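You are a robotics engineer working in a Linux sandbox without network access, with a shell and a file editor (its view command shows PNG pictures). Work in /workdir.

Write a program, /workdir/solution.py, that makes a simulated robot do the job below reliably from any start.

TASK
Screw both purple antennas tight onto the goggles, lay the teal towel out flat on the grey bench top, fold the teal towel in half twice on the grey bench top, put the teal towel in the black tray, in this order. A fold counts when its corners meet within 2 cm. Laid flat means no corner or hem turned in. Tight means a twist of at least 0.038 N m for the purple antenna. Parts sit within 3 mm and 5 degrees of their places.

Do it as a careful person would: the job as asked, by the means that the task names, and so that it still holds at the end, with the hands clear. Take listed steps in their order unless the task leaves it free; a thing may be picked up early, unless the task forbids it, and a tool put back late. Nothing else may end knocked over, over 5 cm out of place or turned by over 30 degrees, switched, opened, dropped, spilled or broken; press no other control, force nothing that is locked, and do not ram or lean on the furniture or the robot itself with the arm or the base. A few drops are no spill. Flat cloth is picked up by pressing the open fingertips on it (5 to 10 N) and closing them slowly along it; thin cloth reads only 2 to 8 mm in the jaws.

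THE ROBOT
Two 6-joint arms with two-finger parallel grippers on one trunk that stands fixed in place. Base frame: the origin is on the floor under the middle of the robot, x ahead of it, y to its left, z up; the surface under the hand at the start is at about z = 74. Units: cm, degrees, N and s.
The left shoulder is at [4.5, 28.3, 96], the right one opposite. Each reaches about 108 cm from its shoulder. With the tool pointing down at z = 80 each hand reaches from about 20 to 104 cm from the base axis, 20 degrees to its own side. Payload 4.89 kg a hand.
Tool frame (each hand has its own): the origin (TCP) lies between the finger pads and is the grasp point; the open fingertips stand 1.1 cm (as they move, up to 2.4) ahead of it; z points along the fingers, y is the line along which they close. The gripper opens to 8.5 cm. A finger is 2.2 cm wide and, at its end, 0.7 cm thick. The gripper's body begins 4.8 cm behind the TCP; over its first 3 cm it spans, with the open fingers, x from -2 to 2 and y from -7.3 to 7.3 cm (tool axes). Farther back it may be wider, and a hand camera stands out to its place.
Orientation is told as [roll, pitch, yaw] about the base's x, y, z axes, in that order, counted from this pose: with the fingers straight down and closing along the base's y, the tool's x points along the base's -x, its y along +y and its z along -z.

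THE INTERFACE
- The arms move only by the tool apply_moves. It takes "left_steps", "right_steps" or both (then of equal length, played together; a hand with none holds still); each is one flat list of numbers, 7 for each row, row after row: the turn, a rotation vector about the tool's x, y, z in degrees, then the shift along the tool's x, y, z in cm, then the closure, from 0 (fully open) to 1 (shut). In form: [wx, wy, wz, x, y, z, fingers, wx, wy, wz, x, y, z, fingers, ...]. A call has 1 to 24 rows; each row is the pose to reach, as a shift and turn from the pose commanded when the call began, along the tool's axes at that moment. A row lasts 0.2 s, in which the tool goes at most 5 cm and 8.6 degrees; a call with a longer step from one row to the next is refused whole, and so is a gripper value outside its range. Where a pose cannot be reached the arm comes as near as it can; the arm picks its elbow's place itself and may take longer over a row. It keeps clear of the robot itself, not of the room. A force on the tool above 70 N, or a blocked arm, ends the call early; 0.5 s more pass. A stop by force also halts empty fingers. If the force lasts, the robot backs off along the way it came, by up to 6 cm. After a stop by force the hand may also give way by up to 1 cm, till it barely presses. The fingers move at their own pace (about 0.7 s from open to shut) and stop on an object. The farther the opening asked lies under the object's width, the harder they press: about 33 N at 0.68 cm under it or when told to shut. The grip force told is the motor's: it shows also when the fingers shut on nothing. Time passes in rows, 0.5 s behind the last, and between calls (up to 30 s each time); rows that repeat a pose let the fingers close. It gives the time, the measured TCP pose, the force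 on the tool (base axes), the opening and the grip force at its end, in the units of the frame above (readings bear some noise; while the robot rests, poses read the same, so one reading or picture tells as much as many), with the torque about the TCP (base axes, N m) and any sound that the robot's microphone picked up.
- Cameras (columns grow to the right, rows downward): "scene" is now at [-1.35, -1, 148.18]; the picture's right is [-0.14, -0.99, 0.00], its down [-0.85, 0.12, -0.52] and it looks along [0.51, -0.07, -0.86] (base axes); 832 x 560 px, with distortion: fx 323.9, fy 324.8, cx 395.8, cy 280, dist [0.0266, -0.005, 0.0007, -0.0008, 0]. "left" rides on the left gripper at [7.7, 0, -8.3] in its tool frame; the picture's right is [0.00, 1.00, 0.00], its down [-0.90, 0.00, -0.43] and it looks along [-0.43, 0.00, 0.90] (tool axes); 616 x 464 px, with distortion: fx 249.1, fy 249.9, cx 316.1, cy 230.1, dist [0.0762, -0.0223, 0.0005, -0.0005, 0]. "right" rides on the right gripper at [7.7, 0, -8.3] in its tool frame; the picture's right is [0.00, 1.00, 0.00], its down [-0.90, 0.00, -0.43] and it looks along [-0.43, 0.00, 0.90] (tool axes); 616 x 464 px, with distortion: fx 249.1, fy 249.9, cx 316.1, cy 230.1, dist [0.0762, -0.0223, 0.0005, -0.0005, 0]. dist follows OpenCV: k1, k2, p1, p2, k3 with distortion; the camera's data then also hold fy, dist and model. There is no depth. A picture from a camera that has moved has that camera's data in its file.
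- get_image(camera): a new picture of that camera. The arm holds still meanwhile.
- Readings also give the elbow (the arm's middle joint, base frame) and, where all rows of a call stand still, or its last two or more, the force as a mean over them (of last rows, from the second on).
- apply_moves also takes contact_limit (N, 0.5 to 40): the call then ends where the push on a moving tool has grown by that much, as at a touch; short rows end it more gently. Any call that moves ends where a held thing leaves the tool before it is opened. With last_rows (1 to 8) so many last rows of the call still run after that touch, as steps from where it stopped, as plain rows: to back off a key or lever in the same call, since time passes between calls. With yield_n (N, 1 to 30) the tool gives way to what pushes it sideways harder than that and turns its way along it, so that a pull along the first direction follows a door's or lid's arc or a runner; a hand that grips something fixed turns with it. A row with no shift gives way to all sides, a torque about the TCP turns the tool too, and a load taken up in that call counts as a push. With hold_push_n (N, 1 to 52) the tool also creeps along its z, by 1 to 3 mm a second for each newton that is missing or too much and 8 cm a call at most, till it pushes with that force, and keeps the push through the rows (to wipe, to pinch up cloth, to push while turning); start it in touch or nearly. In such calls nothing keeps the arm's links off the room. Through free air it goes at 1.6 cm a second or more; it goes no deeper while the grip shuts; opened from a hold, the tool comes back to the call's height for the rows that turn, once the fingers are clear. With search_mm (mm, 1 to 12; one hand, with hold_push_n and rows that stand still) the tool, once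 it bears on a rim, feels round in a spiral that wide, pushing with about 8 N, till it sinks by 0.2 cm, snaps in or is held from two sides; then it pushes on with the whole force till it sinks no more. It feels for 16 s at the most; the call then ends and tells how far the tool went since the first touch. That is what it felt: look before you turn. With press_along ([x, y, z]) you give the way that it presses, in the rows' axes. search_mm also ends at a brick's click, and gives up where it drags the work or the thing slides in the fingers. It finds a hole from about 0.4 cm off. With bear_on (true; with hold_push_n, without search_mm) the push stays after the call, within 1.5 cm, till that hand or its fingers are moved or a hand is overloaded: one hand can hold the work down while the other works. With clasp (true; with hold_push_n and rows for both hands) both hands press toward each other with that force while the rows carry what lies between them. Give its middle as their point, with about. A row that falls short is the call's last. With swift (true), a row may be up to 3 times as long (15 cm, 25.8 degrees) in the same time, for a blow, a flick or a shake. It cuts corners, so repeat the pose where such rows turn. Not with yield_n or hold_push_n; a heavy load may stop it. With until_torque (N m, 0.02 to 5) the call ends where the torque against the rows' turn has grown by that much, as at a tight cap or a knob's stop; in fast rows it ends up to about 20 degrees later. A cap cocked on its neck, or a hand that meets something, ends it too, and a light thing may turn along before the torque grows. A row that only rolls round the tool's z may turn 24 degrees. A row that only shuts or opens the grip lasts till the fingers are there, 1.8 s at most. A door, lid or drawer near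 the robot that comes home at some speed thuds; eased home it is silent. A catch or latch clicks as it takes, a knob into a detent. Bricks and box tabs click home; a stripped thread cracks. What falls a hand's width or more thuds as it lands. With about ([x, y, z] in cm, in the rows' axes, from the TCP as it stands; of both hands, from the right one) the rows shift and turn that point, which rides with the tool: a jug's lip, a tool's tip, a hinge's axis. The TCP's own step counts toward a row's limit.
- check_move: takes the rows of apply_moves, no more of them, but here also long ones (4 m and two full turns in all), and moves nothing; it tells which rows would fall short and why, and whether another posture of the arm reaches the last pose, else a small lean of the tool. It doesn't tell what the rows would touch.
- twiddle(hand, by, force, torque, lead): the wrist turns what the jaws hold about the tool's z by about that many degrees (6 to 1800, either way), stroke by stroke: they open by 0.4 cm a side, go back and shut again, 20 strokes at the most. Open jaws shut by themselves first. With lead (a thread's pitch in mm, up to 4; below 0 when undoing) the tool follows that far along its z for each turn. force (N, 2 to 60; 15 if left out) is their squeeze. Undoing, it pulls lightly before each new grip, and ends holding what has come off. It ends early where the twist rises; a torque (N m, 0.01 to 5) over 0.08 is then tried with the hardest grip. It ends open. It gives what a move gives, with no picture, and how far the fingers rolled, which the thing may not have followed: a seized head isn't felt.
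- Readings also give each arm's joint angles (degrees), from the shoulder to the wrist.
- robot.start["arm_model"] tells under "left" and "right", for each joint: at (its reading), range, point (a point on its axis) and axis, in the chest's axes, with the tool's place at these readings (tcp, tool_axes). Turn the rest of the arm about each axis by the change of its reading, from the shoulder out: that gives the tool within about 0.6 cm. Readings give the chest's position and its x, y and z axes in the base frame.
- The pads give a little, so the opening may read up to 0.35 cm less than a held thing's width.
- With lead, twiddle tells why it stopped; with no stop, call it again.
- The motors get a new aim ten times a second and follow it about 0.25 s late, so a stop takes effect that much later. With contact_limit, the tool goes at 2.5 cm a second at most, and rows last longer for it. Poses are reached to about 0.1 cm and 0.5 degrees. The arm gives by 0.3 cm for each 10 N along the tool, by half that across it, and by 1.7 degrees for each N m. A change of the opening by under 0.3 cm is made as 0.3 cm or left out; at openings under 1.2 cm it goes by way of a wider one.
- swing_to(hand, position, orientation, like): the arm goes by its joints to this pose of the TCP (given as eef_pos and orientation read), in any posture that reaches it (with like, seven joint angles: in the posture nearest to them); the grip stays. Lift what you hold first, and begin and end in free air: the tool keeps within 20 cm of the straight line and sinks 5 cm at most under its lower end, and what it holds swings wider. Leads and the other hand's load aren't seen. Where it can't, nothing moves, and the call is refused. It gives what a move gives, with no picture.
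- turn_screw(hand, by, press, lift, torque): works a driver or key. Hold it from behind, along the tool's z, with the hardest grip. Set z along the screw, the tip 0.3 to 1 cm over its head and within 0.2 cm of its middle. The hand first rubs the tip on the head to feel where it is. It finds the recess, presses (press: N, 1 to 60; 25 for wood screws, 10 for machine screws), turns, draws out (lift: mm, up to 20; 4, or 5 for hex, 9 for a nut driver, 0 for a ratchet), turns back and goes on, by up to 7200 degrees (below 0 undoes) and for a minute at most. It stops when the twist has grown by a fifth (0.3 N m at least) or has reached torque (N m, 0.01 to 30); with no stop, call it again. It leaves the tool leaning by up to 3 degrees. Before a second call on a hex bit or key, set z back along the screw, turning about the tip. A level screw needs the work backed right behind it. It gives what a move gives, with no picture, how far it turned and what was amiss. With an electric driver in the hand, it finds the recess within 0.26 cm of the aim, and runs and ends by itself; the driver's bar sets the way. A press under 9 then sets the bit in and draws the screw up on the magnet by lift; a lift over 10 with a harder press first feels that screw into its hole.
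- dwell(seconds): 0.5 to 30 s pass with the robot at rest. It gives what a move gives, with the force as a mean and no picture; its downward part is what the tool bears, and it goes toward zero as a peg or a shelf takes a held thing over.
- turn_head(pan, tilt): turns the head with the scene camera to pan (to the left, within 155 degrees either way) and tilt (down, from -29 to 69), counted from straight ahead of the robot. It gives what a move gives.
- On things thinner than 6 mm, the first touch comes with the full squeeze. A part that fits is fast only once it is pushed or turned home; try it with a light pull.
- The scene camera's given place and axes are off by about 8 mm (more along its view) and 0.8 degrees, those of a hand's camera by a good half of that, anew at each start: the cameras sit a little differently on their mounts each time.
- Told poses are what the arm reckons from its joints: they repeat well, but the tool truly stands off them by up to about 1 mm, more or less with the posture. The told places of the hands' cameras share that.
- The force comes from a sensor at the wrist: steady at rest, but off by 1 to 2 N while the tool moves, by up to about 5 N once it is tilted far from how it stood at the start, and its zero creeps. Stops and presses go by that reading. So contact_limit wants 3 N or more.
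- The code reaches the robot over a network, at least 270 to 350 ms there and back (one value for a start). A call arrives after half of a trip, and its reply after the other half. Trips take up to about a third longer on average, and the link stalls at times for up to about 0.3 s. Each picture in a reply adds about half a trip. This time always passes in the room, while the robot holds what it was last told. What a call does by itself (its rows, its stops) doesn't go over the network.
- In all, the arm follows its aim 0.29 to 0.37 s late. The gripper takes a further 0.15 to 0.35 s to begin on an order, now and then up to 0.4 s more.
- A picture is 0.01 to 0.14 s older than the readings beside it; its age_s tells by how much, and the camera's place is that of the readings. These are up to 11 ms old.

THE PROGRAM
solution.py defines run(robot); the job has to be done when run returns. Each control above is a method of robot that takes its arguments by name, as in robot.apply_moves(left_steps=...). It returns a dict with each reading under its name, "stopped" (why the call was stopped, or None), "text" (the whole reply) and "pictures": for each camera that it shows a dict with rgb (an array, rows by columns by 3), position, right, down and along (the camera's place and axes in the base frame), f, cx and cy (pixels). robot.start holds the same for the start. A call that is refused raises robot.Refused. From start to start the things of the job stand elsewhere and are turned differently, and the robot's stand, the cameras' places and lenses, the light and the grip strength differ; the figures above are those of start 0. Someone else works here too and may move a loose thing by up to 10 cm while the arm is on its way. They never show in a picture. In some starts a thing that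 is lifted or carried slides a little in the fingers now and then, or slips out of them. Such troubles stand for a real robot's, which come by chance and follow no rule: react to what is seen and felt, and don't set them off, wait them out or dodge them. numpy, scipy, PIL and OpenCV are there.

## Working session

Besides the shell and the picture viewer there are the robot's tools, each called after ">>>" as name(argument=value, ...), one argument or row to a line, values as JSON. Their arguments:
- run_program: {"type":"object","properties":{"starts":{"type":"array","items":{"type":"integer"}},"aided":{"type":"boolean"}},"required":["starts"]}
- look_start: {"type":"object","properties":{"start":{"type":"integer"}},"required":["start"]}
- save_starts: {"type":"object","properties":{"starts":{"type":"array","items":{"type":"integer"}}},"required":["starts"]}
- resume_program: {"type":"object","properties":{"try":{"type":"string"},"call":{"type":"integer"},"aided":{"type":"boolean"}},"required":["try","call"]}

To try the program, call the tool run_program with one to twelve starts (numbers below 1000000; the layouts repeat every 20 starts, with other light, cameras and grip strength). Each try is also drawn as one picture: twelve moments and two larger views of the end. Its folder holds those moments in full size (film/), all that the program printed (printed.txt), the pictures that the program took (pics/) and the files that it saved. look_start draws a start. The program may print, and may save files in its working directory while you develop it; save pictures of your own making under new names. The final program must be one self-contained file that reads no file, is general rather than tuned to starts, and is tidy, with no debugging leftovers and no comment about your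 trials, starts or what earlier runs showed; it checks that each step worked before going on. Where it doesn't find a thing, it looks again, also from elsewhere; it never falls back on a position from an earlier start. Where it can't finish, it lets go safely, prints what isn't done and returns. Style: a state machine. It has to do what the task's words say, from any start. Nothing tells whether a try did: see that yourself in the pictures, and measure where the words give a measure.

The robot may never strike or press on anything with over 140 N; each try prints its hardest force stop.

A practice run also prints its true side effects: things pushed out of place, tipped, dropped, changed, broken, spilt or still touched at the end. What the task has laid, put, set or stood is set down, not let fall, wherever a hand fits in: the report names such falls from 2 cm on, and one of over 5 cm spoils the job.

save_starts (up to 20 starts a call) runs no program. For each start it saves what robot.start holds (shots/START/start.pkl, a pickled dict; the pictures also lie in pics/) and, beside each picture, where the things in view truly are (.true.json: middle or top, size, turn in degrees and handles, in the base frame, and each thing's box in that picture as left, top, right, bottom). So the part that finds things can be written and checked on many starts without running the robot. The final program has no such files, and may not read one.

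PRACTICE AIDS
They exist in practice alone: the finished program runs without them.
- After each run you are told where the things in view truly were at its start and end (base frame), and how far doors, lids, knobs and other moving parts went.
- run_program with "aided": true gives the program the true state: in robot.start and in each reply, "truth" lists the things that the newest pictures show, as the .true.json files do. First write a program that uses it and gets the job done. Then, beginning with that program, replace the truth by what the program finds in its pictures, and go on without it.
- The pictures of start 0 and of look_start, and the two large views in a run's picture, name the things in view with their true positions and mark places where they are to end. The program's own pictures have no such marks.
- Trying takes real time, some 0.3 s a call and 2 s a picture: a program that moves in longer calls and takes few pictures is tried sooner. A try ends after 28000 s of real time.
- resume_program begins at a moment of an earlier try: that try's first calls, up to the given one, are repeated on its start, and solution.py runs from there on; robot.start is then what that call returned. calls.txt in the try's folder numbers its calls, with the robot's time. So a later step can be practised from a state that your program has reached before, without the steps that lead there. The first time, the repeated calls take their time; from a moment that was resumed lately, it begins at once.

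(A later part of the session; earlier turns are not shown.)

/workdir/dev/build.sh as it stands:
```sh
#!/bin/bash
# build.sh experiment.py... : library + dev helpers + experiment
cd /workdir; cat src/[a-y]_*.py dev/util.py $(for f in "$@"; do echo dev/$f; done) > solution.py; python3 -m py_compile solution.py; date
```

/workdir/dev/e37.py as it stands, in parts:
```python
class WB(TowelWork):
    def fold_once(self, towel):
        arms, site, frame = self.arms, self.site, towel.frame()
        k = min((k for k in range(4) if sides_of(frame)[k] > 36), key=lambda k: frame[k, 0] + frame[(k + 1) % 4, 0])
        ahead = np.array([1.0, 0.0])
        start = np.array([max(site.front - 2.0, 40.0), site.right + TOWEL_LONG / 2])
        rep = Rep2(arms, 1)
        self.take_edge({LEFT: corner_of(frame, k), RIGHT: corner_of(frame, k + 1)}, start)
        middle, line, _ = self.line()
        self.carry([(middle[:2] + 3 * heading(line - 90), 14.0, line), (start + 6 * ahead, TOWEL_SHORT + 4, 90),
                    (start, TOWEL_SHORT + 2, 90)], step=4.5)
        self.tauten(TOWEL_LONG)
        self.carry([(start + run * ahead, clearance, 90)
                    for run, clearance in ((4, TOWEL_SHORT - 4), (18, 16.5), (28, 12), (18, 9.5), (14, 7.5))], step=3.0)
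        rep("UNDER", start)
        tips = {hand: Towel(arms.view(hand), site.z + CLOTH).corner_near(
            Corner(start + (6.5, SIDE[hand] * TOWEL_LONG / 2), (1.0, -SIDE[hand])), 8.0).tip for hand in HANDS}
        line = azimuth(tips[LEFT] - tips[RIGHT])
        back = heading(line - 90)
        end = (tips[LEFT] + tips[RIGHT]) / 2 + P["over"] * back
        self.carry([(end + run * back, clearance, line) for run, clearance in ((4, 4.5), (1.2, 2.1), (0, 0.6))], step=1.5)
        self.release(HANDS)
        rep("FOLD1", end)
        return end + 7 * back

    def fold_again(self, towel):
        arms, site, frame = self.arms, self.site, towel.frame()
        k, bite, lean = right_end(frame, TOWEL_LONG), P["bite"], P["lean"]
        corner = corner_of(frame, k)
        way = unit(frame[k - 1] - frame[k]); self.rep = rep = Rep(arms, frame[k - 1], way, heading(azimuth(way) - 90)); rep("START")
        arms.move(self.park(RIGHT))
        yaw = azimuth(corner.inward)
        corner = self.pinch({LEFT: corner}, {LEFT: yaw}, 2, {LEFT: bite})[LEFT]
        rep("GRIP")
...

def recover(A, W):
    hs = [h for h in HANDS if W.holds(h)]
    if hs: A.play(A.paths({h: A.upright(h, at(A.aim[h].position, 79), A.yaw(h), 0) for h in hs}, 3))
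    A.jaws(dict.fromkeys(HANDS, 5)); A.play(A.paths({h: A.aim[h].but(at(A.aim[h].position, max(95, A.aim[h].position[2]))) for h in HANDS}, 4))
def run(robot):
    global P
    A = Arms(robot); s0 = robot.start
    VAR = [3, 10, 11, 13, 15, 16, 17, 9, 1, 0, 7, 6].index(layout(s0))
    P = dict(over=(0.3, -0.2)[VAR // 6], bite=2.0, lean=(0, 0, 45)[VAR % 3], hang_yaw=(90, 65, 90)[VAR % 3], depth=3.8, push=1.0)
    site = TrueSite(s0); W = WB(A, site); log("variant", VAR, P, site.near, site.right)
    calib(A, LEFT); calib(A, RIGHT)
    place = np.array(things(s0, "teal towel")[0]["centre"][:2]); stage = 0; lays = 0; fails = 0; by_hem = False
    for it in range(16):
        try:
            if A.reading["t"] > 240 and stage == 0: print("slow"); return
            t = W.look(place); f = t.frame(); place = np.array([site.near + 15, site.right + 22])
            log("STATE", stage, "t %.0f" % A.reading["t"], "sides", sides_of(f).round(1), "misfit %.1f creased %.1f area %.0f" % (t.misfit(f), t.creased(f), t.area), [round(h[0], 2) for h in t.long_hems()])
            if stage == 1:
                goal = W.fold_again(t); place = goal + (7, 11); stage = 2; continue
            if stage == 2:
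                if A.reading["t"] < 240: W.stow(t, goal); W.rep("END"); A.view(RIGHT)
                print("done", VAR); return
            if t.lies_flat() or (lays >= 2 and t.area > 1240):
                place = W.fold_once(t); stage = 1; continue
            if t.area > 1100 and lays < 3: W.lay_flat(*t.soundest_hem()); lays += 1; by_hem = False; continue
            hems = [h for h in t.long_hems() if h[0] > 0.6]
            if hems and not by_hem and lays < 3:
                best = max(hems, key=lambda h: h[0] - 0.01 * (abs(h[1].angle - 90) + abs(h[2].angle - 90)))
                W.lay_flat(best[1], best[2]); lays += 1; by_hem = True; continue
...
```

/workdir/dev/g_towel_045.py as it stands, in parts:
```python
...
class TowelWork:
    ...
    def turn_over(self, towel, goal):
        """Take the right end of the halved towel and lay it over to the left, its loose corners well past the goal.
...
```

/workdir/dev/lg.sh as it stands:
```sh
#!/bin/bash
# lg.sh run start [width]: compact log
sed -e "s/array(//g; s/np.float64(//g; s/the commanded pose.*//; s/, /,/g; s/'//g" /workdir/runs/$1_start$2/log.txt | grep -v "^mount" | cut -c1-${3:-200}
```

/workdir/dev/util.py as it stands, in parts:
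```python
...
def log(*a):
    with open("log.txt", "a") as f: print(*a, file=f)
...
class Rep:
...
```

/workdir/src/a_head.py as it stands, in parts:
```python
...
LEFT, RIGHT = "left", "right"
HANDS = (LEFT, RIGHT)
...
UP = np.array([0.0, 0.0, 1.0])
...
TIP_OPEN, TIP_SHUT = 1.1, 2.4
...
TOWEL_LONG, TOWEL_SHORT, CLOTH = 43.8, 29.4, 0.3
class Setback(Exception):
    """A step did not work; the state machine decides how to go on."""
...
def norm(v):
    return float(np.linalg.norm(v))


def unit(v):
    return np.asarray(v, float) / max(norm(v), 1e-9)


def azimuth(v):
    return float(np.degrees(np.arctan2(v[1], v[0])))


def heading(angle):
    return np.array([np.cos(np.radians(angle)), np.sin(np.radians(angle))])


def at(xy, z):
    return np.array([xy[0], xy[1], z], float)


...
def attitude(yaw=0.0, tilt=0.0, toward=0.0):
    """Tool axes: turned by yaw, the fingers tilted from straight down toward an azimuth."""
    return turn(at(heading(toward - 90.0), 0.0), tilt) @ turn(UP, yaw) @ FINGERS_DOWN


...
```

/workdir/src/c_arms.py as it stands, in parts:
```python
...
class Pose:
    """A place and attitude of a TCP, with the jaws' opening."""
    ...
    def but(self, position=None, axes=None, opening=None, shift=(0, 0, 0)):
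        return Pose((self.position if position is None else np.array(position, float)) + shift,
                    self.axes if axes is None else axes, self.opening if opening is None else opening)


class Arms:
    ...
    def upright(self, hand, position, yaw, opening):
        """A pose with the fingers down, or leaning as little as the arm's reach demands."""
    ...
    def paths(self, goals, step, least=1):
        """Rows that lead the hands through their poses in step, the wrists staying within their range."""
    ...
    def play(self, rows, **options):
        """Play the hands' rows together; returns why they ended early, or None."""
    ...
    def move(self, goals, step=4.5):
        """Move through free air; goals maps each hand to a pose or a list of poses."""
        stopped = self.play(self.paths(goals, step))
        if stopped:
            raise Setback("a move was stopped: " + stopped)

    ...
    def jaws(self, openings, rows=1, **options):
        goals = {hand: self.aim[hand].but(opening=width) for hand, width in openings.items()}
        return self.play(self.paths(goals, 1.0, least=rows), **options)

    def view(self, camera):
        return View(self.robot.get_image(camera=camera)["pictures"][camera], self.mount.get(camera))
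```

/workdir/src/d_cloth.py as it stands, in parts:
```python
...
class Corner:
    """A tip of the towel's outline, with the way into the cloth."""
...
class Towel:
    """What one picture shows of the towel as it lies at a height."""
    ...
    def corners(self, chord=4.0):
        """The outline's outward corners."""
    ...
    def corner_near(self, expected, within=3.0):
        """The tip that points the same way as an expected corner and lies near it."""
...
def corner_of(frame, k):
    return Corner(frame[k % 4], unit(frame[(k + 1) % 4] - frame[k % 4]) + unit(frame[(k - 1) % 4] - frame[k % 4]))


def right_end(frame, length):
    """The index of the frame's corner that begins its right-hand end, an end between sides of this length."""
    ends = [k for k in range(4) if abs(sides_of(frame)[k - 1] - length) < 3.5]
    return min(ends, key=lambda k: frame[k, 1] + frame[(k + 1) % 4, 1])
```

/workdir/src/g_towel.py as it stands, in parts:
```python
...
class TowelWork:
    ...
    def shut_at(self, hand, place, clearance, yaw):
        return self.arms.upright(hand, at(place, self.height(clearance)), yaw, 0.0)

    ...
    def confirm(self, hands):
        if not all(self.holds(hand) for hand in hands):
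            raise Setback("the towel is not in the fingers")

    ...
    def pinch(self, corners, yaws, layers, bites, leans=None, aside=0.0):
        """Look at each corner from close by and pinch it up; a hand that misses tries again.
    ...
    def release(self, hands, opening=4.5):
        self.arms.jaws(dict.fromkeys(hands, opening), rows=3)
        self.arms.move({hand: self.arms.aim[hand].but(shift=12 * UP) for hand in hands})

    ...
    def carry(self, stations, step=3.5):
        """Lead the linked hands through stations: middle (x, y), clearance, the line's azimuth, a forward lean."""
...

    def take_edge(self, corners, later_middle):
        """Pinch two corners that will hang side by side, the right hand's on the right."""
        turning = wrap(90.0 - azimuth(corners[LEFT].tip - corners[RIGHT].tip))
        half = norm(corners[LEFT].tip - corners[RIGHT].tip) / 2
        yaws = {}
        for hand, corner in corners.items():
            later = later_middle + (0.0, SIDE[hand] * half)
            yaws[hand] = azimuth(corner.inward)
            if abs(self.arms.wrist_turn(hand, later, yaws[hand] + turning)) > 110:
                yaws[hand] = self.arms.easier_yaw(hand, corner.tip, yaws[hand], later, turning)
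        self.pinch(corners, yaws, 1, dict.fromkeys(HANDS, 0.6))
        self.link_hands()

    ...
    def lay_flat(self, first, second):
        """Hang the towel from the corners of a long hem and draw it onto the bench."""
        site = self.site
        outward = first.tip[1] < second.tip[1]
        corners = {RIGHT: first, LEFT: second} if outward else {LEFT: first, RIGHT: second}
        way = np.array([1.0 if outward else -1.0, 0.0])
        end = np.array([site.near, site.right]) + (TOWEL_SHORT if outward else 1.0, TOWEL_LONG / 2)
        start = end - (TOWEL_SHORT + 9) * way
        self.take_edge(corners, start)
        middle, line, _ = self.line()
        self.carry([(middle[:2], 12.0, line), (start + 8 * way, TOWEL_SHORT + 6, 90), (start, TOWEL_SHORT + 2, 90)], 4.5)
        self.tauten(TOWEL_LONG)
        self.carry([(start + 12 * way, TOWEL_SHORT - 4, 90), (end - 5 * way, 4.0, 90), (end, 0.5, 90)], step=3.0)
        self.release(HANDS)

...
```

```bash
cd /workdir && dev/lg.sh 048 16 230 | tail -12; dev/lg.sh 048 3 230 | grep -v "press" | tail -14; dev/lg.sh 048 11 200 | grep -B7 -A2 SETBACK | head -24; grep -h "^STOP" runs/048_start{10,11,15,9}/log.txt | grep -o "hand out of reach[^|]*|" 
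```

```text
PQ right 0 1 ang 79 w 0.53 along -1.1 lat -0.0 z -2.3 t 50.8
TAUT 48.1 -> 51.5 [0.3 0.8 0.8 1.2] [0.6,0.53]
LOOK [46.7 19. ] ([[59.2,9.2,74.3],[35.5,-7.4,74.4],[57.1,27.9,74.3],[35.7,44.0,76.8]],0.58,77.2)
STATE 0 t 71 sides [23.5 41.2 19.4 52.1] misfit 12.4 creased 36.5 area 733 [1.0,0.3]
  press [0.00 3.8,0.00 3.5]
  press [-0.14 6.8,-0.15 6.9]
PQ right 0 1 ang 101 w 0.41 along -0.3 lat 0.1 z -2.3 t 88.9
PQ left 0 1 ang 44 w 0.12 along 1.2 lat -0.0 z 0.3 t 88.9
STOP stopped in row 14 (left hand): the held thing left the tool; 
SETBACK a move was stopped: stopped in row 14 (left hand): the held thing left the tool; 
SETBACK the towel is not in view t 104.2 [48.93,14.71,111.96] [-0.1,0.2,0.0] F [-0.2,0.2,-0.1] w 8.52 gf 0.1  t 104.2 [44.97,-42.26,103.98] [0.3,0.0,0.0] F [-1.0,0.5,-0.2] w 8.47 gf 0.1 
SETBACK the towel is not in view t 109.8 [48.94,14.74,111.96] [-0.2,0.1,0.1] F [0.0,0.2,0.1] w 8.52 gf 0.1  t 109.8 [44.98,-42.24,103.97] [0.1,-0.1,0.1] F [-1.1,0.3,-0.3] w 8.47 gf 0.0 
PQ right 0 1 ang 103 w 0.60 along -1.1 lat -0.0 z -0.9 t 90.8
TAUT 50.7 -> 50.5 [-0.1] [0.24,0.36]
LOOK [47.8 19.1] ([[60.1,28.3,74.3],[36.1,44.0,75.3],[59.9,9.1,74.3],[35.7,-6.3,76.0]],0.57,76.7)
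STATE 0 t 107 sides [48.8 22.5 22.6 25. ] misfit 3.4 creased 34.4 area 711 [0.97,0.23]
PQ right 0 1 ang 46 w 0.29 along -1.4 lat -0.0 z 0.0 t 122.7
PQ left 0 1 ang 99 w 0.16 along 1.1 lat -0.0 z -0.3 t 122.7
STOP stopped in row 13 (left hand): the held thing left the tool; 
SETBACK a move was stopped: stopped in row 13 (left hand): the held thing left the tool; 
LOOK [32.5 -1.9] ([[41.4,-0.1,74.3],[38.2,-6.6,74.3],[40.9,-2.5,76.5],[22.3,3.5,68.3]],0.2,79.4)
STATE 0 t 140 sides [15.1 17.6 16.1 16.4] misfit 2.8 creased 21.2 area 246 []
SETBACK the fingers found no footing t 160.2 [22.7,3.02,74.13] [-0.1,0.0,-40.0] F [0.0,0.6,0.5] w 6.79 gf 0.0  t 160.2 [45.07,-41.01,103.98] [0.3,0.2,-0.1] F [-0.4,0.4,-0.5] w 8.52 gf 0.1 
LOOK [32.4 -1.9] ([[41.4,-0.1,74.3],[38.2,-6.6,74.3],[40.9,-2.5,76.5],[22.3,3.5,68.3]],0.2,79.4)
STATE 0 t 170 sides [15.1 17.5 16.  16.5] misfit 2.8 creased 20.9 area 245 []
SETBACK the fingers found no footing t 189.6 [22.95,2.83,74.03] [0.1,0.0,-41.5] F [-0.6,0.2,0.3] w 6.79 gf 0.1  t 189.6 [45.07,-41.01,103.98] [0.3,0.2,-0.1] F [-0.8,0.2,-0.6] w 8.52 gf 0.0 
  press [0.00 10.8,0.00 0.6]
  press [0.22 5.7,-0.30 7.3]
PQ left 0 1 ang 90 w 0.55 along -1.1 lat 0.0 z -1.3 t 164.3
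PQ right 0 1 ang 90 w 0.00 along 1.4 lat 0.4 z -2.1 t 164.3
  press [0.00 9.4]
PQ right 1 1 ang 90 w 0.51 along -2.1 lat 0.1 z -2.3 t 180.2
TAUT 40.1 -> 41.0 [0.5 1.4 1.4 2.2] [0.55,0.27]
SETBACK the towel is not in the fingers t 194.3 [40.19,30.99,76.97] [0.1,0.0,-46.0] F [1.8,-0.4,0.8] w 0.55 gf 5.5  t 194.3 [40.19,-10.04,76.89] [0.3,0.0,46.7] F [0.1,0.0,0.5] w 0.00 gf 28.8 
LOOK [54.3 10.3] ([[67.7,-11.6,74.3],[38.6,-10.2,74.3],[39.7,32.2,74.9],[67.6,32.1,74.3]],0.95,75.6)
STATE 0 t 203 sides [29.7 43.1 28.6 41.5] misfit 1.4 creased 0.4 area 1231 [1.0,0.78]
--
LOOK [57.1 11.5] ([[47.7,-9.5,74.5],[47.9,-7.9,74.9],[51.4,32.8,76.9],[51.5,34.0,74.5]],0.53,76.9)
STATE 1 t 239 sides [16.2 43.5 16.1 43.1] misfit 0.9 creased 23.1 area 684 [1.0,1.0]
START C(0.3 0.5 0.5) D(-0.9 0.5 2.9) B(-41.8 0.9 0.9) A(-43.4 0.8 0.5) max 43.7 (0.53,76.9) F 0.8
  press [0.00 3.7]
PQ left 0 2 ang 90 w 0.66 along -0.5 lat 0.2 z -0.6 t 256.2
GRIP C(-0.1 0.2 0.5) D(-1.2 0.3 2.9) B(-41.7 1.9 4.4) A(-42.2 1.4 4.0) max 42.1 (0.49,79.5) F 0.4
STOP the arm fell short t: 259.8 | left_eef_pos: [60.13,-3.63,119.11] | left_orientation: [2.6,-31.5,75.0] | left_ft_force: [0.2,-0.8,-1.4] | left_torque: [0.12,0.04,0.01] | left_gripper_width: 0.66 |
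SETBACK a move was stopped: the arm fell short t 259.8 [60.13,-3.63,119.11] [2.6,-31.5,75.0] F [0.2,-0.8,-1.4] w 0.66 gf 4.5  t 259.8 [45.05,-46.33,103.96] [0.1,-0.2,0.3] F [-0.2,0.3,-0.2] w 8.50 gf 0
hand out of reach, approached as far as the arm can: row 12 (row 12: the arm would meet the other arm; short by 0.7 cm and 0.0 degrees) |
hand out of reach, approached as far as the arm can: row 13 (row 13: joint 3 at its end (1 is at the shoulder); short by 2.5 cm and 5.0 degrees) |
hand out of reach, approached as far as the arm can: row 12 (row 12: the arm would meet the other arm; short by 1.1 cm and 1.0 degrees) |
hand out of reach, approached as far as the arm can: row 12 (row 12: the arm would meet the other arm; short by 1.1 cm and 1.0 degrees) |
```

View /workdir/runs/048_start16/film.png

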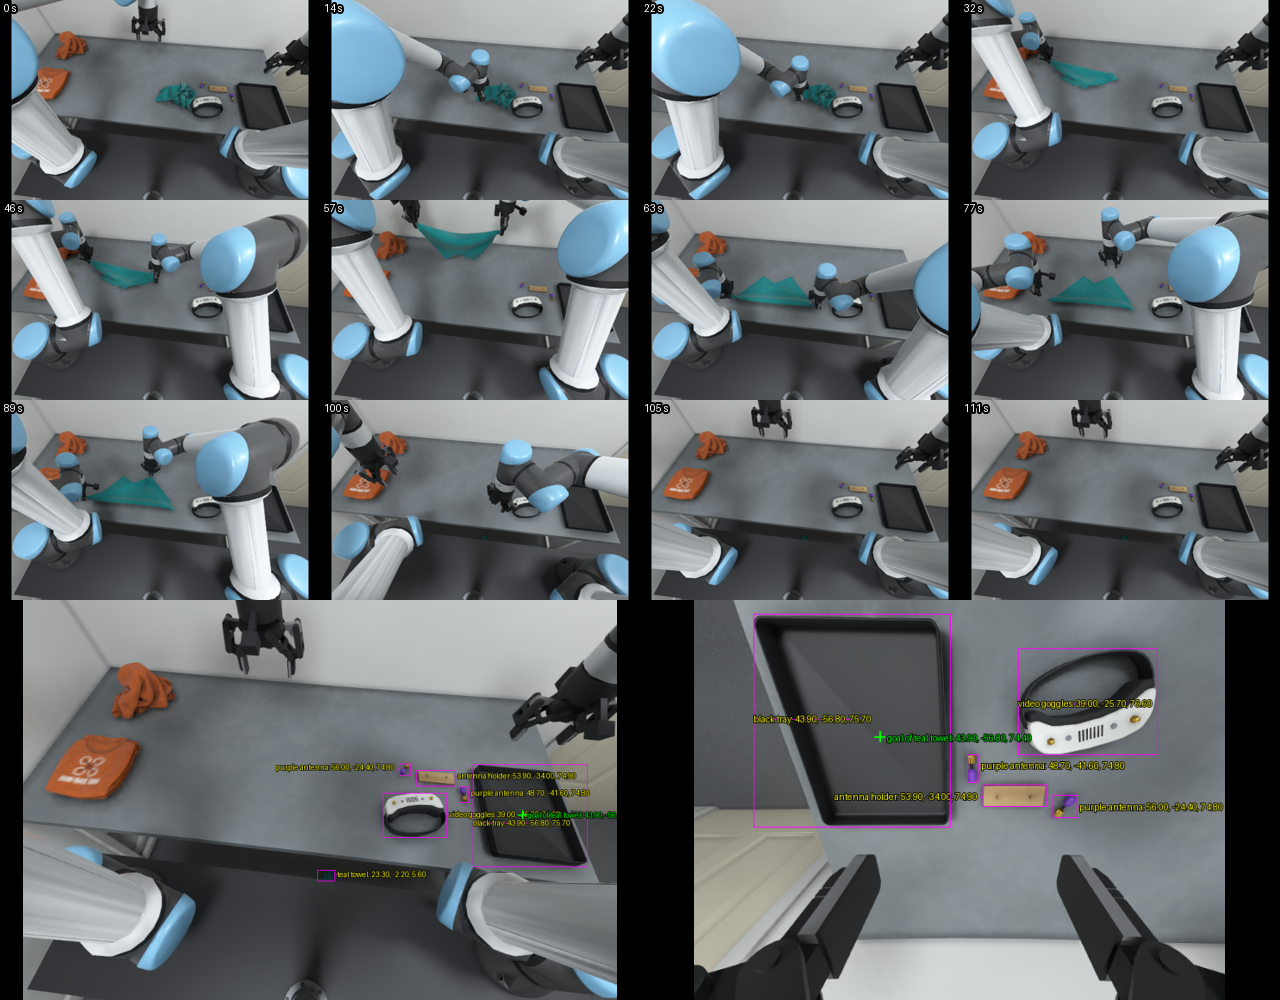

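```bash
cd /workdir && python3 - <<'E'
s=open('dev/e37.py').read()
a=s.index('    def fold_again'); b=s.index('def recover')
new='''    def turn_over(self, towel):
        arms, site, frame = self.arms, self.site, towel.frame()
        k = right_end(frame, TOWEL_LONG)
        goal, corner = frame[k], corner_of(frame, k - 1)
        way = unit(goal - corner.tip); across = heading(azimuth(way) + 90)
        self.rep = rep = Rep(arms, goal, way, across); rep("START")
        yaw = azimuth(corner.inward)
        corner = self.pinch({LEFT: corner}, {LEFT: yaw}, 2, {LEFT: P["bite"]})[LEFT]
        rep("GRIP")
        middle, held = (goal + corner.tip) / 2, arms.aim[LEFT].axes
        trail = azimuth(across) + 19.0
        roll = Rotation.from_matrix(attitude(trail + 180.0, 50.0, trail) @ held.T).as_rotvec()

        def over(run, aside, rise, share):
            axes = Rotation.from_rotvec(share * roll).as_matrix() @ held
            return Pose(at(middle + run * way + aside * across, site.z + rise) - (TIP_SHUT - 0.4) * axes[:, 2], axes, 0.0)

        arms.move({LEFT: [over(*station) for station in P["path"]]}, step=2.5)
        self.confirm([LEFT]); rep("OVER"); arms.view("scene")
        arms.jaws({LEFT: 7.0}, rows=4)
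        arms.move({LEFT: [arms.aim[LEFT].but(shift=2.5 * UP), arms.aim[LEFT].but(shift=11 * UP, axes=attitude(trail + 150.0, 10.0, trail))]})
        rep("FLIP")
        return middle + 13.7 * way - 9.0 * across, goal, way, across

    def match_corners(self, towel, loose, goal, way, across):
        arms, site, bite, rep = self.arms, self.site, P["rebite"], self.rep
        corner = min(towel.corners(), key=lambda c: norm(c.tip - loose))
        log("  loose (%.1f %.1f) angle %.0f inward %.0f" % ((corner.tip - goal) @ way, (corner.tip - goal) @ across, corner.angle, azimuth(corner.inward) - azimuth(across)))
        if norm(corner.tip - loose) > 7: raise Setback("no loose corner")
        corner = self.pinch({LEFT: corner}, {LEFT: azimuth(corner.inward)}, 2, {LEFT: bite})[LEFT]
        rep("REGRIP")
        inward = unit(across - way); yaw = azimuth(inward)
        arms.move({LEFT: [self.shut_at(LEFT, corner.tip + 3.5 * corner.inward, 6.5, (azimuth(corner.inward) + yaw) / 2),
                          self.shut_at(LEFT, goal - 9.5 * way + 1.4 * across, 9.0, yaw)]}, step=2.0)
        self.confirm([LEFT])
        goal = Towel(arms.view(LEFT), site.z + 2 * CLOTH).corner_near(Corner(goal, inward), 5.0).tip
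        rep.o = goal; rep("UNDER")
        end = goal + (bite - 0.8) * inward
        arms.move({LEFT: [self.shut_at(LEFT, end - run * way, clearance, yaw) for run, clearance in ((4, 5.6), (1.2, 2.7), (0, 1.2))]}, step=1.5)
        rep("LAID")
        self.release([LEFT], 2 * bite + 3.0)
        rep("FOLD2"); arms.view(LEFT)
        return goal

'''
s=s[:a]+new+s[b:]
s=s.replace("start = np.array([max(site.front - 2.0, 40.0), site.right + TOWEL_LONG / 2])","start = np.array([46.0, site.right + TOWEL_LONG / 2])")
s=s.replace('end = (tips[LEFT] + tips[RIGHT]) / 2 + P["over"] * back','end = tips[RIGHT] + (self.span / 2 + P["s"]) * heading(line) + 0.2 * back')
s=s.replace('''    if hs: A.play(A.paths({h: A.upright(h, at(A.aim[h].position, 79), A.yaw(h), 0) for h in hs}, 3))
''','''    if hs:
        dx = max(0.0, W.site.near + 18 - min(A.aim[h].position[0] for h in hs))
        A.play(A.paths({h: [A.upright(h, at(A.aim[h].position + (dx, 0, 0), z), A.yaw(h), 0) for z in (max(A.aim[h].position[2], 90), 79)] for h in hs}, 3))
''')
s=s.replace('''P = dict(over=(0.3, -0.2)[VAR // 6], bite=2.0, lean=(0, 0, 45)[VAR % 3], hang_yaw=(90, 65, 90)[VAR % 3], depth=3.8, push=1.0)''',
'''paths = (((-15, 4, 8, .1), (-7, 9, 15, .35), (2, 10, 14.5, .65), (8, 5, 10, .9), (11.5, -4, 4, 1)),
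             ((-17, 2, 8, .1), (-9, 2, 14, .35), (-1, 1, 14.5, .65), (7, -1.5, 10, .9), (11.5, -4, 4, 1)),
             ((-16, 5, 7, .1), (-9, 13, 13, .35), (1, 13, 14, .65), (9, 6, 9, .9), (12, -3, 4, 1)))
    P = dict(s=(0.0, -0.5)[VAR // 6], bite=2.0, rebite=2.4, path=paths[VAR % 3], depth=3.8, push=1.0)''')
s=s.replace('''                goal = W.fold_again(t); place = goal + (7, 11); stage = 2; continue''',
'''                q = W.turn_over(t); place = q[1] + (4, 11); stage = 1.5; continue
            if stage == 1.5:
                goal = W.match_corners(t, *q); place = goal + (7, 11); stage = 2; continue''')
s=s.replace('if A.reading["t"] < 240: W.stow','if A.reading["t"] < 260: W.stow')
open('dev/e38.py','w').write(s)
p='src/g_towel.py'; s=open(p).read()
s=s.replace('''        end = np.array([site.near, site.right]) + (TOWEL_SHORT if outward else 1.0, TOWEL_LONG / 2)
''','''        end = np.array([max(site.near, site.front + 11.0) + TOWEL_SHORT if outward else site.near + 1.0,
                        site.right + TOWEL_LONG / 2])
''').replace("def take_edge(self, corners, later_middle):","def take_edge(self, corners, later_middle, bite=0.6):").replace("dict.fromkeys(HANDS, 0.6))","dict.fromkeys(HANDS, bite))").replace('''        self.take_edge(corners, start)
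        middle, line, _ = self.line()
        self.carry([(middle[:2], 12.0''','''        self.take_edge(corners, start, 0.9)
        middle, line, _ = self.line()
        self.carry([(middle[:2], 12.0''')
open(p,'w').write(s)
E
dev/build.sh e38.py
```

```text
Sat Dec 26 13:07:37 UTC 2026
```

>>> run_program(
  starts=[3,10,11,13,15,16,17,9,1,0,7,6],
  aided=true,
)

```text
start 3: the program ran to its end; ended at 283 s after 127 calls; force stops 0; side effects: none; picture: runs/049_start3/film.png
truly, at the start (base frame, cm): video goggles middle [45.1, -24.2, 76.6], turned 64.0 degrees; purple antenna middle [64.5, -30.9, 74.8], turned -63.0 degrees; purple antenna middle [68.3, -25.8, 74.8], turned 150.0 degrees; teal towel middle [61.2, -1.1, 76.6], its own corners [[60.4, 1.2, 74.3], [52.7, -9.6, 74.7], [68.4, -9.6, 74.8], [55.0, 10.9, 76.0]], 23% lying open; grey bench top top [64.9, 16.0, 74.0], turned -90.0 degrees; black tray top [48.9, -51.8, 74.4], turned -90.0 degrees; antenna holder middle [58.9, -29.0, 74.9], turned -90.0 degrees; black tray middle [48.9, -51.8, 75.7], turned -90.0 degrees
truly, at the end (base frame, cm): video goggles middle [45.1, -24.2, 76.6], turned 64.0 degrees; teal towel middle [44.2, 19.3, 74.7], its own corners [[37.1, -6.6, 75.3], [60.1, 9.3, 74.3], [36.0, 45.4, 75.3], [57.6, 28.9, 75.2]], 57% lying open; grey bench top top [64.9, 16.0, 74.0], turned -90.0 degrees; black tray top [48.9, -51.8, 74.4], turned -90.0 degrees; folded orange t-shirt middle [49.3, 78.2, 77.1], turned -89.0 degrees; folded orange t-shirt middle [50.2, 78.7, 75.0], turned -91.0 degrees
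slow

start 10: the program ran to its end; ended at 227 s after 111 calls; force stops 0; side effects: none; picture: runs/049_start10/film.png
truly, at the start (base frame, cm): video goggles middle [47.6, -18.3, 76.6], turned -73.0 degrees; purple antenna middle [70.5, -28.8, 74.8], turned 92.0 degrees; purple antenna middle [62.9, -32.0, 74.8], turned -2.0 degrees; teal towel middle [59.3, 8.0, 76.6], its own corners [[56.9, 11.1, 74.3], [52.6, -2.2, 74.7], [64.9, 13.5, 74.4], [52.4, 19.3, 74.3]], 25% lying open; grey bench top top [69.9, 21.0, 74.0], turned -90.0 degrees; black tray top [53.9, -46.8, 74.4], turned -90.0 degrees; antenna holder middle [63.9, -24.0, 74.9], turned -90.0 degrees; black tray middle [53.9, -46.8, 75.7], turned -90.0 degrees
truly, at the end (base frame, cm): video goggles middle [47.6, -18.3, 76.6], turned -73.0 degrees; purple antenna middle [70.5, -28.8, 74.8], turned 92.0 degrees; purple antenna middle [62.9, -32.0, 74.8], turned -2.0 degrees; teal towel middle [57.4, 12.5, 75.3], its own corners [[51.7, 2.3, 74.3], [52.2, 2.5, 74.9], [49.0, 2.7, 74.3], [46.2, 7.0, 74.6]], 32% lying open; grey bench top top [69.9, 21.0, 74.0], turned -90.0 degrees; black tray top [53.9, -46.8, 74.4], turned -90.0 degrees; black tray middle [53.9, -46.8, 75.7], turned -90.0 degrees; antenna holder middle [63.9, -24.0, 74.9], turned -90.0 degrees
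setback 2 a corner of the towel is not where it wa

start 11: the program ran to its end; ended at 290 s after 145 calls; force stops 0; side effects: none; picture: runs/049_start11/film.png
truly, at the start (base frame, cm): video goggles middle [46.4, -28.5, 76.6], turned -39.0 degrees; purple antenna middle [67.4, -41.8, 74.8], turned 39.0 degrees; purple antenna middle [60.3, -33.3, 74.8], turned 178.0 degrees; teal towel middle [56.3, -2.4, 76.4], its own corners [[55.4, 1.5, 74.3], [49.9, -11.6, 74.5], [63.7, -10.6, 77.6], [49.2, 11.2, 74.3]], 25% lying open; grey bench top top [69.9, 11.0, 74.0], turned -90.0 degrees; black tray top [53.9, -56.8, 74.4], turned -90.0 degrees; antenna holder middle [63.9, -34.0, 74.9], turned -90.0 degrees; black tray middle [53.9, -56.8, 75.7], turned -90.0 degrees
truly, at the end (base frame, cm): video goggles middle [46.4, -28.5, 76.6], turned -39.0 degrees; purple antenna middle [67.4, -41.8, 74.8], turned 39.0 degrees; purple antenna middle [60.3, -33.3, 74.8], turned 178.0 degrees; teal towel middle [58.8, -1.0, 75.6], its own corners [[53.1, -11.8, 74.4], [53.6, -11.5, 74.9], [52.0, -11.0, 76.1], [52.1, -9.4, 77.5]], 28% lying open; grey bench top top [69.9, 11.0, 74.0], turned -90.0 degrees; black tray top [53.9, -56.8, 74.4], turned -90.0 degrees; black tray middle [53.9, -56.8, 75.7], turned -90.0 degrees; antenna holder middle [63.9, -34.0, 74.9], turned -90.0 degrees
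done 2

start 13: the program ran to its end; ended at 298 s after 145 calls; force stops 0; side effects: none; picture: runs/049_start13/film.png
truly, at the start (base frame, cm): video goggles middle [43.9, -18.8, 76.6], turned 122.0 degrees; purple antenna middle [66.5, -29.8, 74.8], turned 18.0 degrees; purple antenna middle [67.0, -21.3, 74.8], turned 93.0 degrees; teal towel middle [55.8, 8.0, 76.5], its own corners [[54.5, 11.2, 74.3], [48.4, -1.1, 74.6], [63.2, -0.5, 75.5], [49.0, 21.0, 74.3]], 25% lying open; grey bench top top [64.9, 21.0, 74.0], turned -90.0 degrees; black tray top [48.9, -46.8, 74.4], turned -90.0 degrees; antenna holder middle [58.9, -24.0, 74.9], turned -90.0 degrees; black tray middle [48.9, -46.8, 75.7], turned -90.0 degrees
truly, at the end (base frame, cm): video goggles middle [43.9, -18.8, 76.6], turned 122.0 degrees; purple antenna middle [66.5, -29.8, 74.8], turned 18.0 degrees; purple antenna middle [67.0, -21.3, 74.8], turned 93.0 degrees; teal towel middle [57.6, 10.5, 75.5], its own corners [[51.8, 0.2, 74.3], [52.3, 0.6, 74.9], [49.5, 0.9, 74.3], [50.1, 2.4, 76.0]], 28% lying open; grey bench top top [64.9, 21.0, 74.0], turned -90.0 degrees; black tray top [48.9, -46.8, 74.4], turned -90.0 degrees; black tray middle [48.9, -46.8, 75.7], turned -90.0 degrees; antenna holder middle [58.9, -24.0, 74.9], turned -90.0 degrees
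done 3

start 15: the program ran to its end; ended at 292 s after 140 calls; force stops 0; side effects: none; picture: runs/049_start15/film.png
truly, at the start (base frame, cm): video goggles middle [31.9, -14.1, 76.6], turned 59.0 degrees; purple antenna middle [37.7, -31.7, 74.8], turned -1.0 degrees; purple antenna middle [30.6, -32.5, 74.8], turned 91.0 degrees; teal towel middle [50.1, 7.8, 76.4], its own corners [[48.9, 10.1, 74.3], [41.2, -0.4, 74.9], [56.9, -1.1, 77.0], [43.2, 17.7, 74.3]], 25% lying open; grey bench top top [54.9, 21.0, 74.0], turned -90.0 degrees; black tray top [38.9, -46.8, 74.4], turned -90.0 degrees; antenna holder middle [48.9, -24.0, 74.9], turned -90.0 degrees; black tray middle [38.9, -46.8, 75.7], turned -90.0 degrees
truly, at the end (base frame, cm): video goggles middle [31.9, -14.1, 76.6], turned 59.0 degrees; purple antenna middle [37.7, -31.7, 74.8], turned -1.0 degrees; purple antenna middle [30.6, -32.5, 74.8], turned 91.0 degrees; teal towel middle [62.6, 13.6, 75.5], its own corners [[56.3, 2.8, 77.6], [57.4, 4.4, 75.0], [58.5, 2.3, 75.4], [56.9, 2.9, 74.3]], 26% lying open; grey bench top top [54.9, 21.0, 74.0], turned -90.0 degrees; black tray top [38.9, -46.8, 74.4], turned -90.0 degrees; antenna holder middle [48.9, -24.0, 74.9], turned -90.0 degrees; black tray middle [38.9, -46.8, 75.7], turned -90.0 degrees
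done 4

start 16: the program ran to its end; ended at 319 s after 157 calls; force stops 0; side effects: none; picture: runs/049_start16/film.png
truly, at the start (base frame, cm): video goggles middle [39.0, -25.7, 76.6], turned 105.0 degrees; purple antenna middle [56.0, -24.4, 74.8], turned -120.0 degrees; purple antenna middle [48.7, -41.6, 74.8], turned 94.0 degrees; teal towel middle [45.8, -9.3, 76.7], its own corners [[45.2, -7.4, 74.3], [36.9, -17.2, 74.8], [54.7, -9.9, 76.0], [40.6, 4.2, 74.3]], 23% lying open; grey bench top top [59.9, 11.0, 74.0], turned -90.0 degrees; black tray top [43.9, -56.8, 74.4], turned -90.0 degrees; black tray middle [43.9, -56.8, 75.7], turned -90.0 degrees; antenna holder middle [53.9, -34.0, 74.9], turned -90.0 degrees
truly, at the end (base frame, cm): video goggles middle [39.0, -25.7, 76.6], turned 105.0 degrees; purple antenna middle [56.0, -24.4, 74.8], turned -120.0 degrees; purple antenna middle [48.7, -41.6, 74.8], turned 94.0 degrees; teal towel middle [58.6, 3.8, 75.7], its own corners [[51.6, -6.8, 77.5], [52.4, -6.5, 78.2], [51.9, -6.0, 74.3], [52.5, -5.8, 74.9]], 25% lying open; grey bench top top [59.9, 11.0, 74.0], turned -90.0 degrees; black tray top [43.9, -56.8, 74.4], turned -90.0 degrees; antenna holder middle [53.9, -34.0, 74.9], turned -90.0 degrees; black tray middle [43.9, -56.8, 75.7], turned -90.0 degrees
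done 5

start 17: the program ran to its end; ended at 318 s after 156 calls; force stops 0; side effects: none; picture: runs/049_start17/film.png
truly, at the start (base frame, cm): video goggles middle [35.4, -25.6, 76.6], turned 1.0 degrees; purple antenna middle [46.6, -14.6, 74.8], turned 60.0 degrees; purple antenna middle [57.6, -21.0, 74.8], turned 7.0 degrees; teal towel middle [53.0, -1.1, 76.6], its own corners [[52.4, 1.2, 74.3], [44.0, -9.0, 74.7], [60.8, -0.2, 75.3], [49.3, 14.2, 74.3]], 25% lying open; grey bench top top [59.9, 21.0, 74.0], turned -90.0 degrees; black tray top [43.9, -46.8, 74.4], turned -90.0 degrees; antenna holder middle [53.9, -24.0, 74.9], turned -90.0 degrees; black tray middle [43.9, -46.8, 75.7], turned -90.0 degrees
truly, at the end (base frame, cm): video goggles middle [35.4, -25.6, 76.6], turned 1.0 degrees; purple antenna middle [46.6, -14.6, 74.8], turned 60.0 degrees; purple antenna middle [57.6, -21.0, 74.8], turned 7.0 degrees; teal towel middle [59.2, 3.9, 75.7], its own corners [[52.1, -5.4, 76.3], [53.5, -3.8, 78.1], [53.2, -6.5, 74.4], [52.9, -5.8, 74.9]], 26% lying open; grey bench top top [59.9, 21.0, 74.0], turned -90.0 degrees; black tray top [43.9, -46.8, 74.4], turned -90.0 degrees; black tray middle [43.9, -46.8, 75.7], turned -90.0 degrees; antenna holder middle [53.9, -24.0, 74.9], turned -90.0 degrees
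done 6

start 9: the program ran to its end; ended at 300 s after 142 calls; force stops 0; side effects: none; picture: runs/049_start9/film.png
truly, at the start (base frame, cm): video goggles middle [41.3, -12.8, 76.6], turned 125.0 degrees; purple antenna middle [65.5, -11.7, 74.8], turned -101.0 degrees; purple antenna middle [65.2, -23.1, 74.8], turned -47.0 degrees; teal towel middle [59.8, 7.8, 76.5], its own corners [[59.6, 10.8, 74.3], [50.8, 0.2, 74.6], [67.2, 10.9, 75.0], [56.1, 22.1, 74.3]], 24% lying open; grey bench top top [64.9, 26.0, 74.0], turned -90.0 degrees; black tray top [48.9, -41.8, 74.4], turned -90.0 degrees; antenna holder middle [58.9, -19.0, 74.9], turned -90.0 degrees; black tray middle [48.9, -41.8, 75.7], turned -90.0 degrees
truly, at the end (base frame, cm): video goggles middle [41.3, -12.8, 76.6], turned 125.0 degrees; purple antenna middle [65.5, -11.7, 74.8], turned -101.0 degrees; purple antenna middle [65.2, -23.1, 74.8], turned -47.0 degrees; teal towel middle [59.8, 16.0, 75.7], its own corners [[54.2, 5.9, 78.3], [53.9, 4.5, 75.7], [55.0, 5.5, 74.9], [53.8, 5.5, 74.3]], 25% lying open; grey bench top top [64.9, 26.0, 74.0], turned -90.0 degrees; black tray top [48.9, -41.8, 74.4], turned -90.0 degrees; black tray middle [48.9, -41.8, 75.7], turned -90.0 degrees; antenna holder middle [58.9, -19.0, 74.9], turned -90.0 degrees
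done 7

start 1: the program ran to its end; ended at 295 s after 142 calls; force stops 0; side effects: none; picture: runs/049_start1/film.png
truly, at the start (base frame, cm): video goggles middle [41.7, -35.2, 76.6], turned 88.0 degrees; purple antenna middle [50.4, -43.4, 74.8], turned 168.0 degrees; purple antenna middle [33.3, -27.5, 74.8], turned -95.0 degrees; teal towel middle [51.1, -10.5, 76.5], its own corners [[49.5, -8.0, 74.3], [43.7, -19.6, 74.9], [57.8, -6.9, 74.3], [43.0, 0.7, 74.3]], 24% lying open; grey bench top top [59.9, 11.0, 74.0], turned -90.0 degrees; black tray top [43.9, -56.8, 74.4], turned -90.0 degrees; antenna holder middle [53.9, -34.0, 74.9], turned -90.0 degrees; black tray middle [43.9, -56.8, 75.7], turned -90.0 degrees
truly, at the end (base frame, cm): video goggles middle [41.7, -35.2, 76.6], turned 88.0 degrees; purple antenna middle [50.4, -43.4, 74.8], turned 168.0 degrees; purple antenna middle [33.3, -27.5, 74.8], turned -95.0 degrees; teal towel middle [60.8, -6.9, 75.7], its own corners [[53.5, -17.8, 76.7], [55.3, -17.5, 75.6], [55.5, -16.9, 75.1], [54.7, -16.6, 74.3]], 24% lying open; grey bench top top [59.9, 11.0, 74.0], turned -90.0 degrees; black tray top [43.9, -56.8, 74.4], turned -90.0 degrees; black tray middle [43.9, -56.8, 75.7], turned -90.0 degrees; antenna holder middle [53.9, -34.0, 74.9], turned -90.0 degrees
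done 8

start 0: the program ran to its end; ended at 270 s after 134 calls; force stops 0; side effects: none; picture: runs/049_start0/film.png
truly, at the start (base frame, cm): video goggles middle [31.5, -10.3, 76.6], turned 123.0 degrees; purple antenna middle [56.8, -22.8, 74.8], turned 45.0 degrees; purple antenna middle [51.7, -28.4, 74.8], turned 152.0 degrees; teal towel middle [47.5, 4.2, 76.1], its own corners [[45.8, 6.1, 74.3], [38.9, -5.5, 74.7], [64.9, 5.4, 74.3], [40.1, 15.3, 75.2]], 32% lying open; grey bench top top [54.9, 26.0, 74.0], turned -90.0 degrees; black tray top [38.9, -41.8, 74.4], turned -90.0 degrees; antenna holder middle [48.9, -19.0, 74.9], turned -90.0 degrees; black tray middle [38.9, -41.8, 75.7], turned -90.0 degrees
truly, at the end (base frame, cm): video goggles middle [31.5, -10.3, 76.6], turned 123.0 degrees; purple antenna middle [56.8, -22.8, 74.8], turned 45.0 degrees; teal towel middle [53.0, 28.5, 74.5], its own corners [[44.2, 6.2, 74.3], [69.3, 8.5, 75.6], [66.3, 50.2, 74.3], [37.4, 49.4, 74.3]], 90% lying open; grey bench top top [54.9, 26.0, 74.0], turned -90.0 degrees; antenna holder middle [48.9, -19.0, 74.9], turned -90.0 degrees; orange club t-shirt middle [72.8, 87.0, 77.5], its own corners (two of the hem, then the upper outer ends) [[64.7, 87.4, 74.2], [72.3, 89.3, 74.1], [74.4, 77.2, 74.1], [66.7, 94.3, 74.3]], the middle of its top edge [81.9, 81.7, 74.2], 17% lying open
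slow

start 7: the program ran to its end; ended at 296 s after 141 calls; force stops 0; side effects: none; picture: runs/049_start7/film.png
truly, at the start (base frame, cm): video goggles middle [40.3, -16.4, 76.6], turned -66.0 degrees; purple antenna middle [61.2, -15.4, 74.8], turned -148.0 degrees; purple antenna middle [63.6, -30.1, 74.8], turned 36.0 degrees; teal towel middle [56.4, -2.0, 76.4], its own corners [[54.9, 0.9, 74.3], [48.9, -10.9, 75.0], [63.9, -0.2, 74.3], [48.6, 9.6, 74.3]], 24% lying open; grey bench top top [64.9, 21.0, 74.0], turned -90.0 degrees; black tray top [48.9, -46.8, 74.4], turned -90.0 degrees; antenna holder middle [58.9, -24.0, 74.9], turned -90.0 degrees; black tray middle [48.9, -46.8, 75.7], turned -90.0 degrees
truly, at the end (base frame, cm): video goggles middle [40.3, -16.4, 76.6], turned -66.0 degrees; purple antenna middle [61.2, -15.4, 74.8], turned -148.0 degrees; purple antenna middle [63.6, -30.1, 74.8], turned 36.0 degrees; teal towel middle [50.4, -46.1, 76.2], its own corners [[61.0, -52.2, 75.1], [61.2, -51.5, 75.4], [60.9, -54.2, 75.6], [59.0, -53.8, 76.3]], 25% lying open; grey bench top top [64.9, 21.0, 74.0], turned -90.0 degrees; black tray middle [48.9, -46.8, 75.7], turned -90.0 degrees; antenna holder middle [58.9, -24.0, 74.9], turned -90.0 degrees; folded orange t-shirt middle [49.4, 83.2, 77.1], turned -89.0 degrees
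done 10

start 6: the program ran to its end; ended at 278 s after 133 calls; force stops 0; side effects: none; picture: runs/049_start6/film.png
truly, at the start (base frame, cm): video goggles middle [35.1, -13.2, 76.6], turned -1.0 degrees; purple antenna middle [56.4, -17.9, 74.8], turned -121.0 degrees; purple antenna middle [54.5, -13.9, 74.8], turned -132.0 degrees; teal towel middle [47.1, 2.4, 76.3], its own corners [[46.2, 4.3, 74.3], [39.3, -5.7, 74.6], [57.4, -4.8, 77.1], [40.4, 15.1, 74.3]], 24% lying open; grey bench top top [54.9, 26.0, 74.0], turned -90.0 degrees; black tray top [38.9, -41.8, 74.4], turned -90.0 degrees; antenna holder middle [48.9, -19.0, 74.9], turned -90.0 degrees; black tray middle [38.9, -41.8, 75.7], turned -90.0 degrees
truly, at the end (base frame, cm): video goggles middle [35.1, -13.2, 76.6], turned -1.0 degrees; purple antenna middle [56.4, -17.9, 74.8], turned -121.0 degrees; purple antenna middle [54.5, -13.9, 74.8], turned -132.0 degrees; teal towel middle [52.0, 23.2, 74.3], its own corners [[37.2, 44.4, 74.3], [66.9, 44.9, 74.3], [65.0, 1.1, 74.7], [36.4, 2.2, 74.3]], 99% lying open; grey bench top top [54.9, 26.0, 74.0], turned -90.0 degrees; black tray top [38.9, -41.8, 74.4], turned -90.0 degrees; antenna holder middle [48.9, -19.0, 74.9], turned -90.0 degrees
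slow
```

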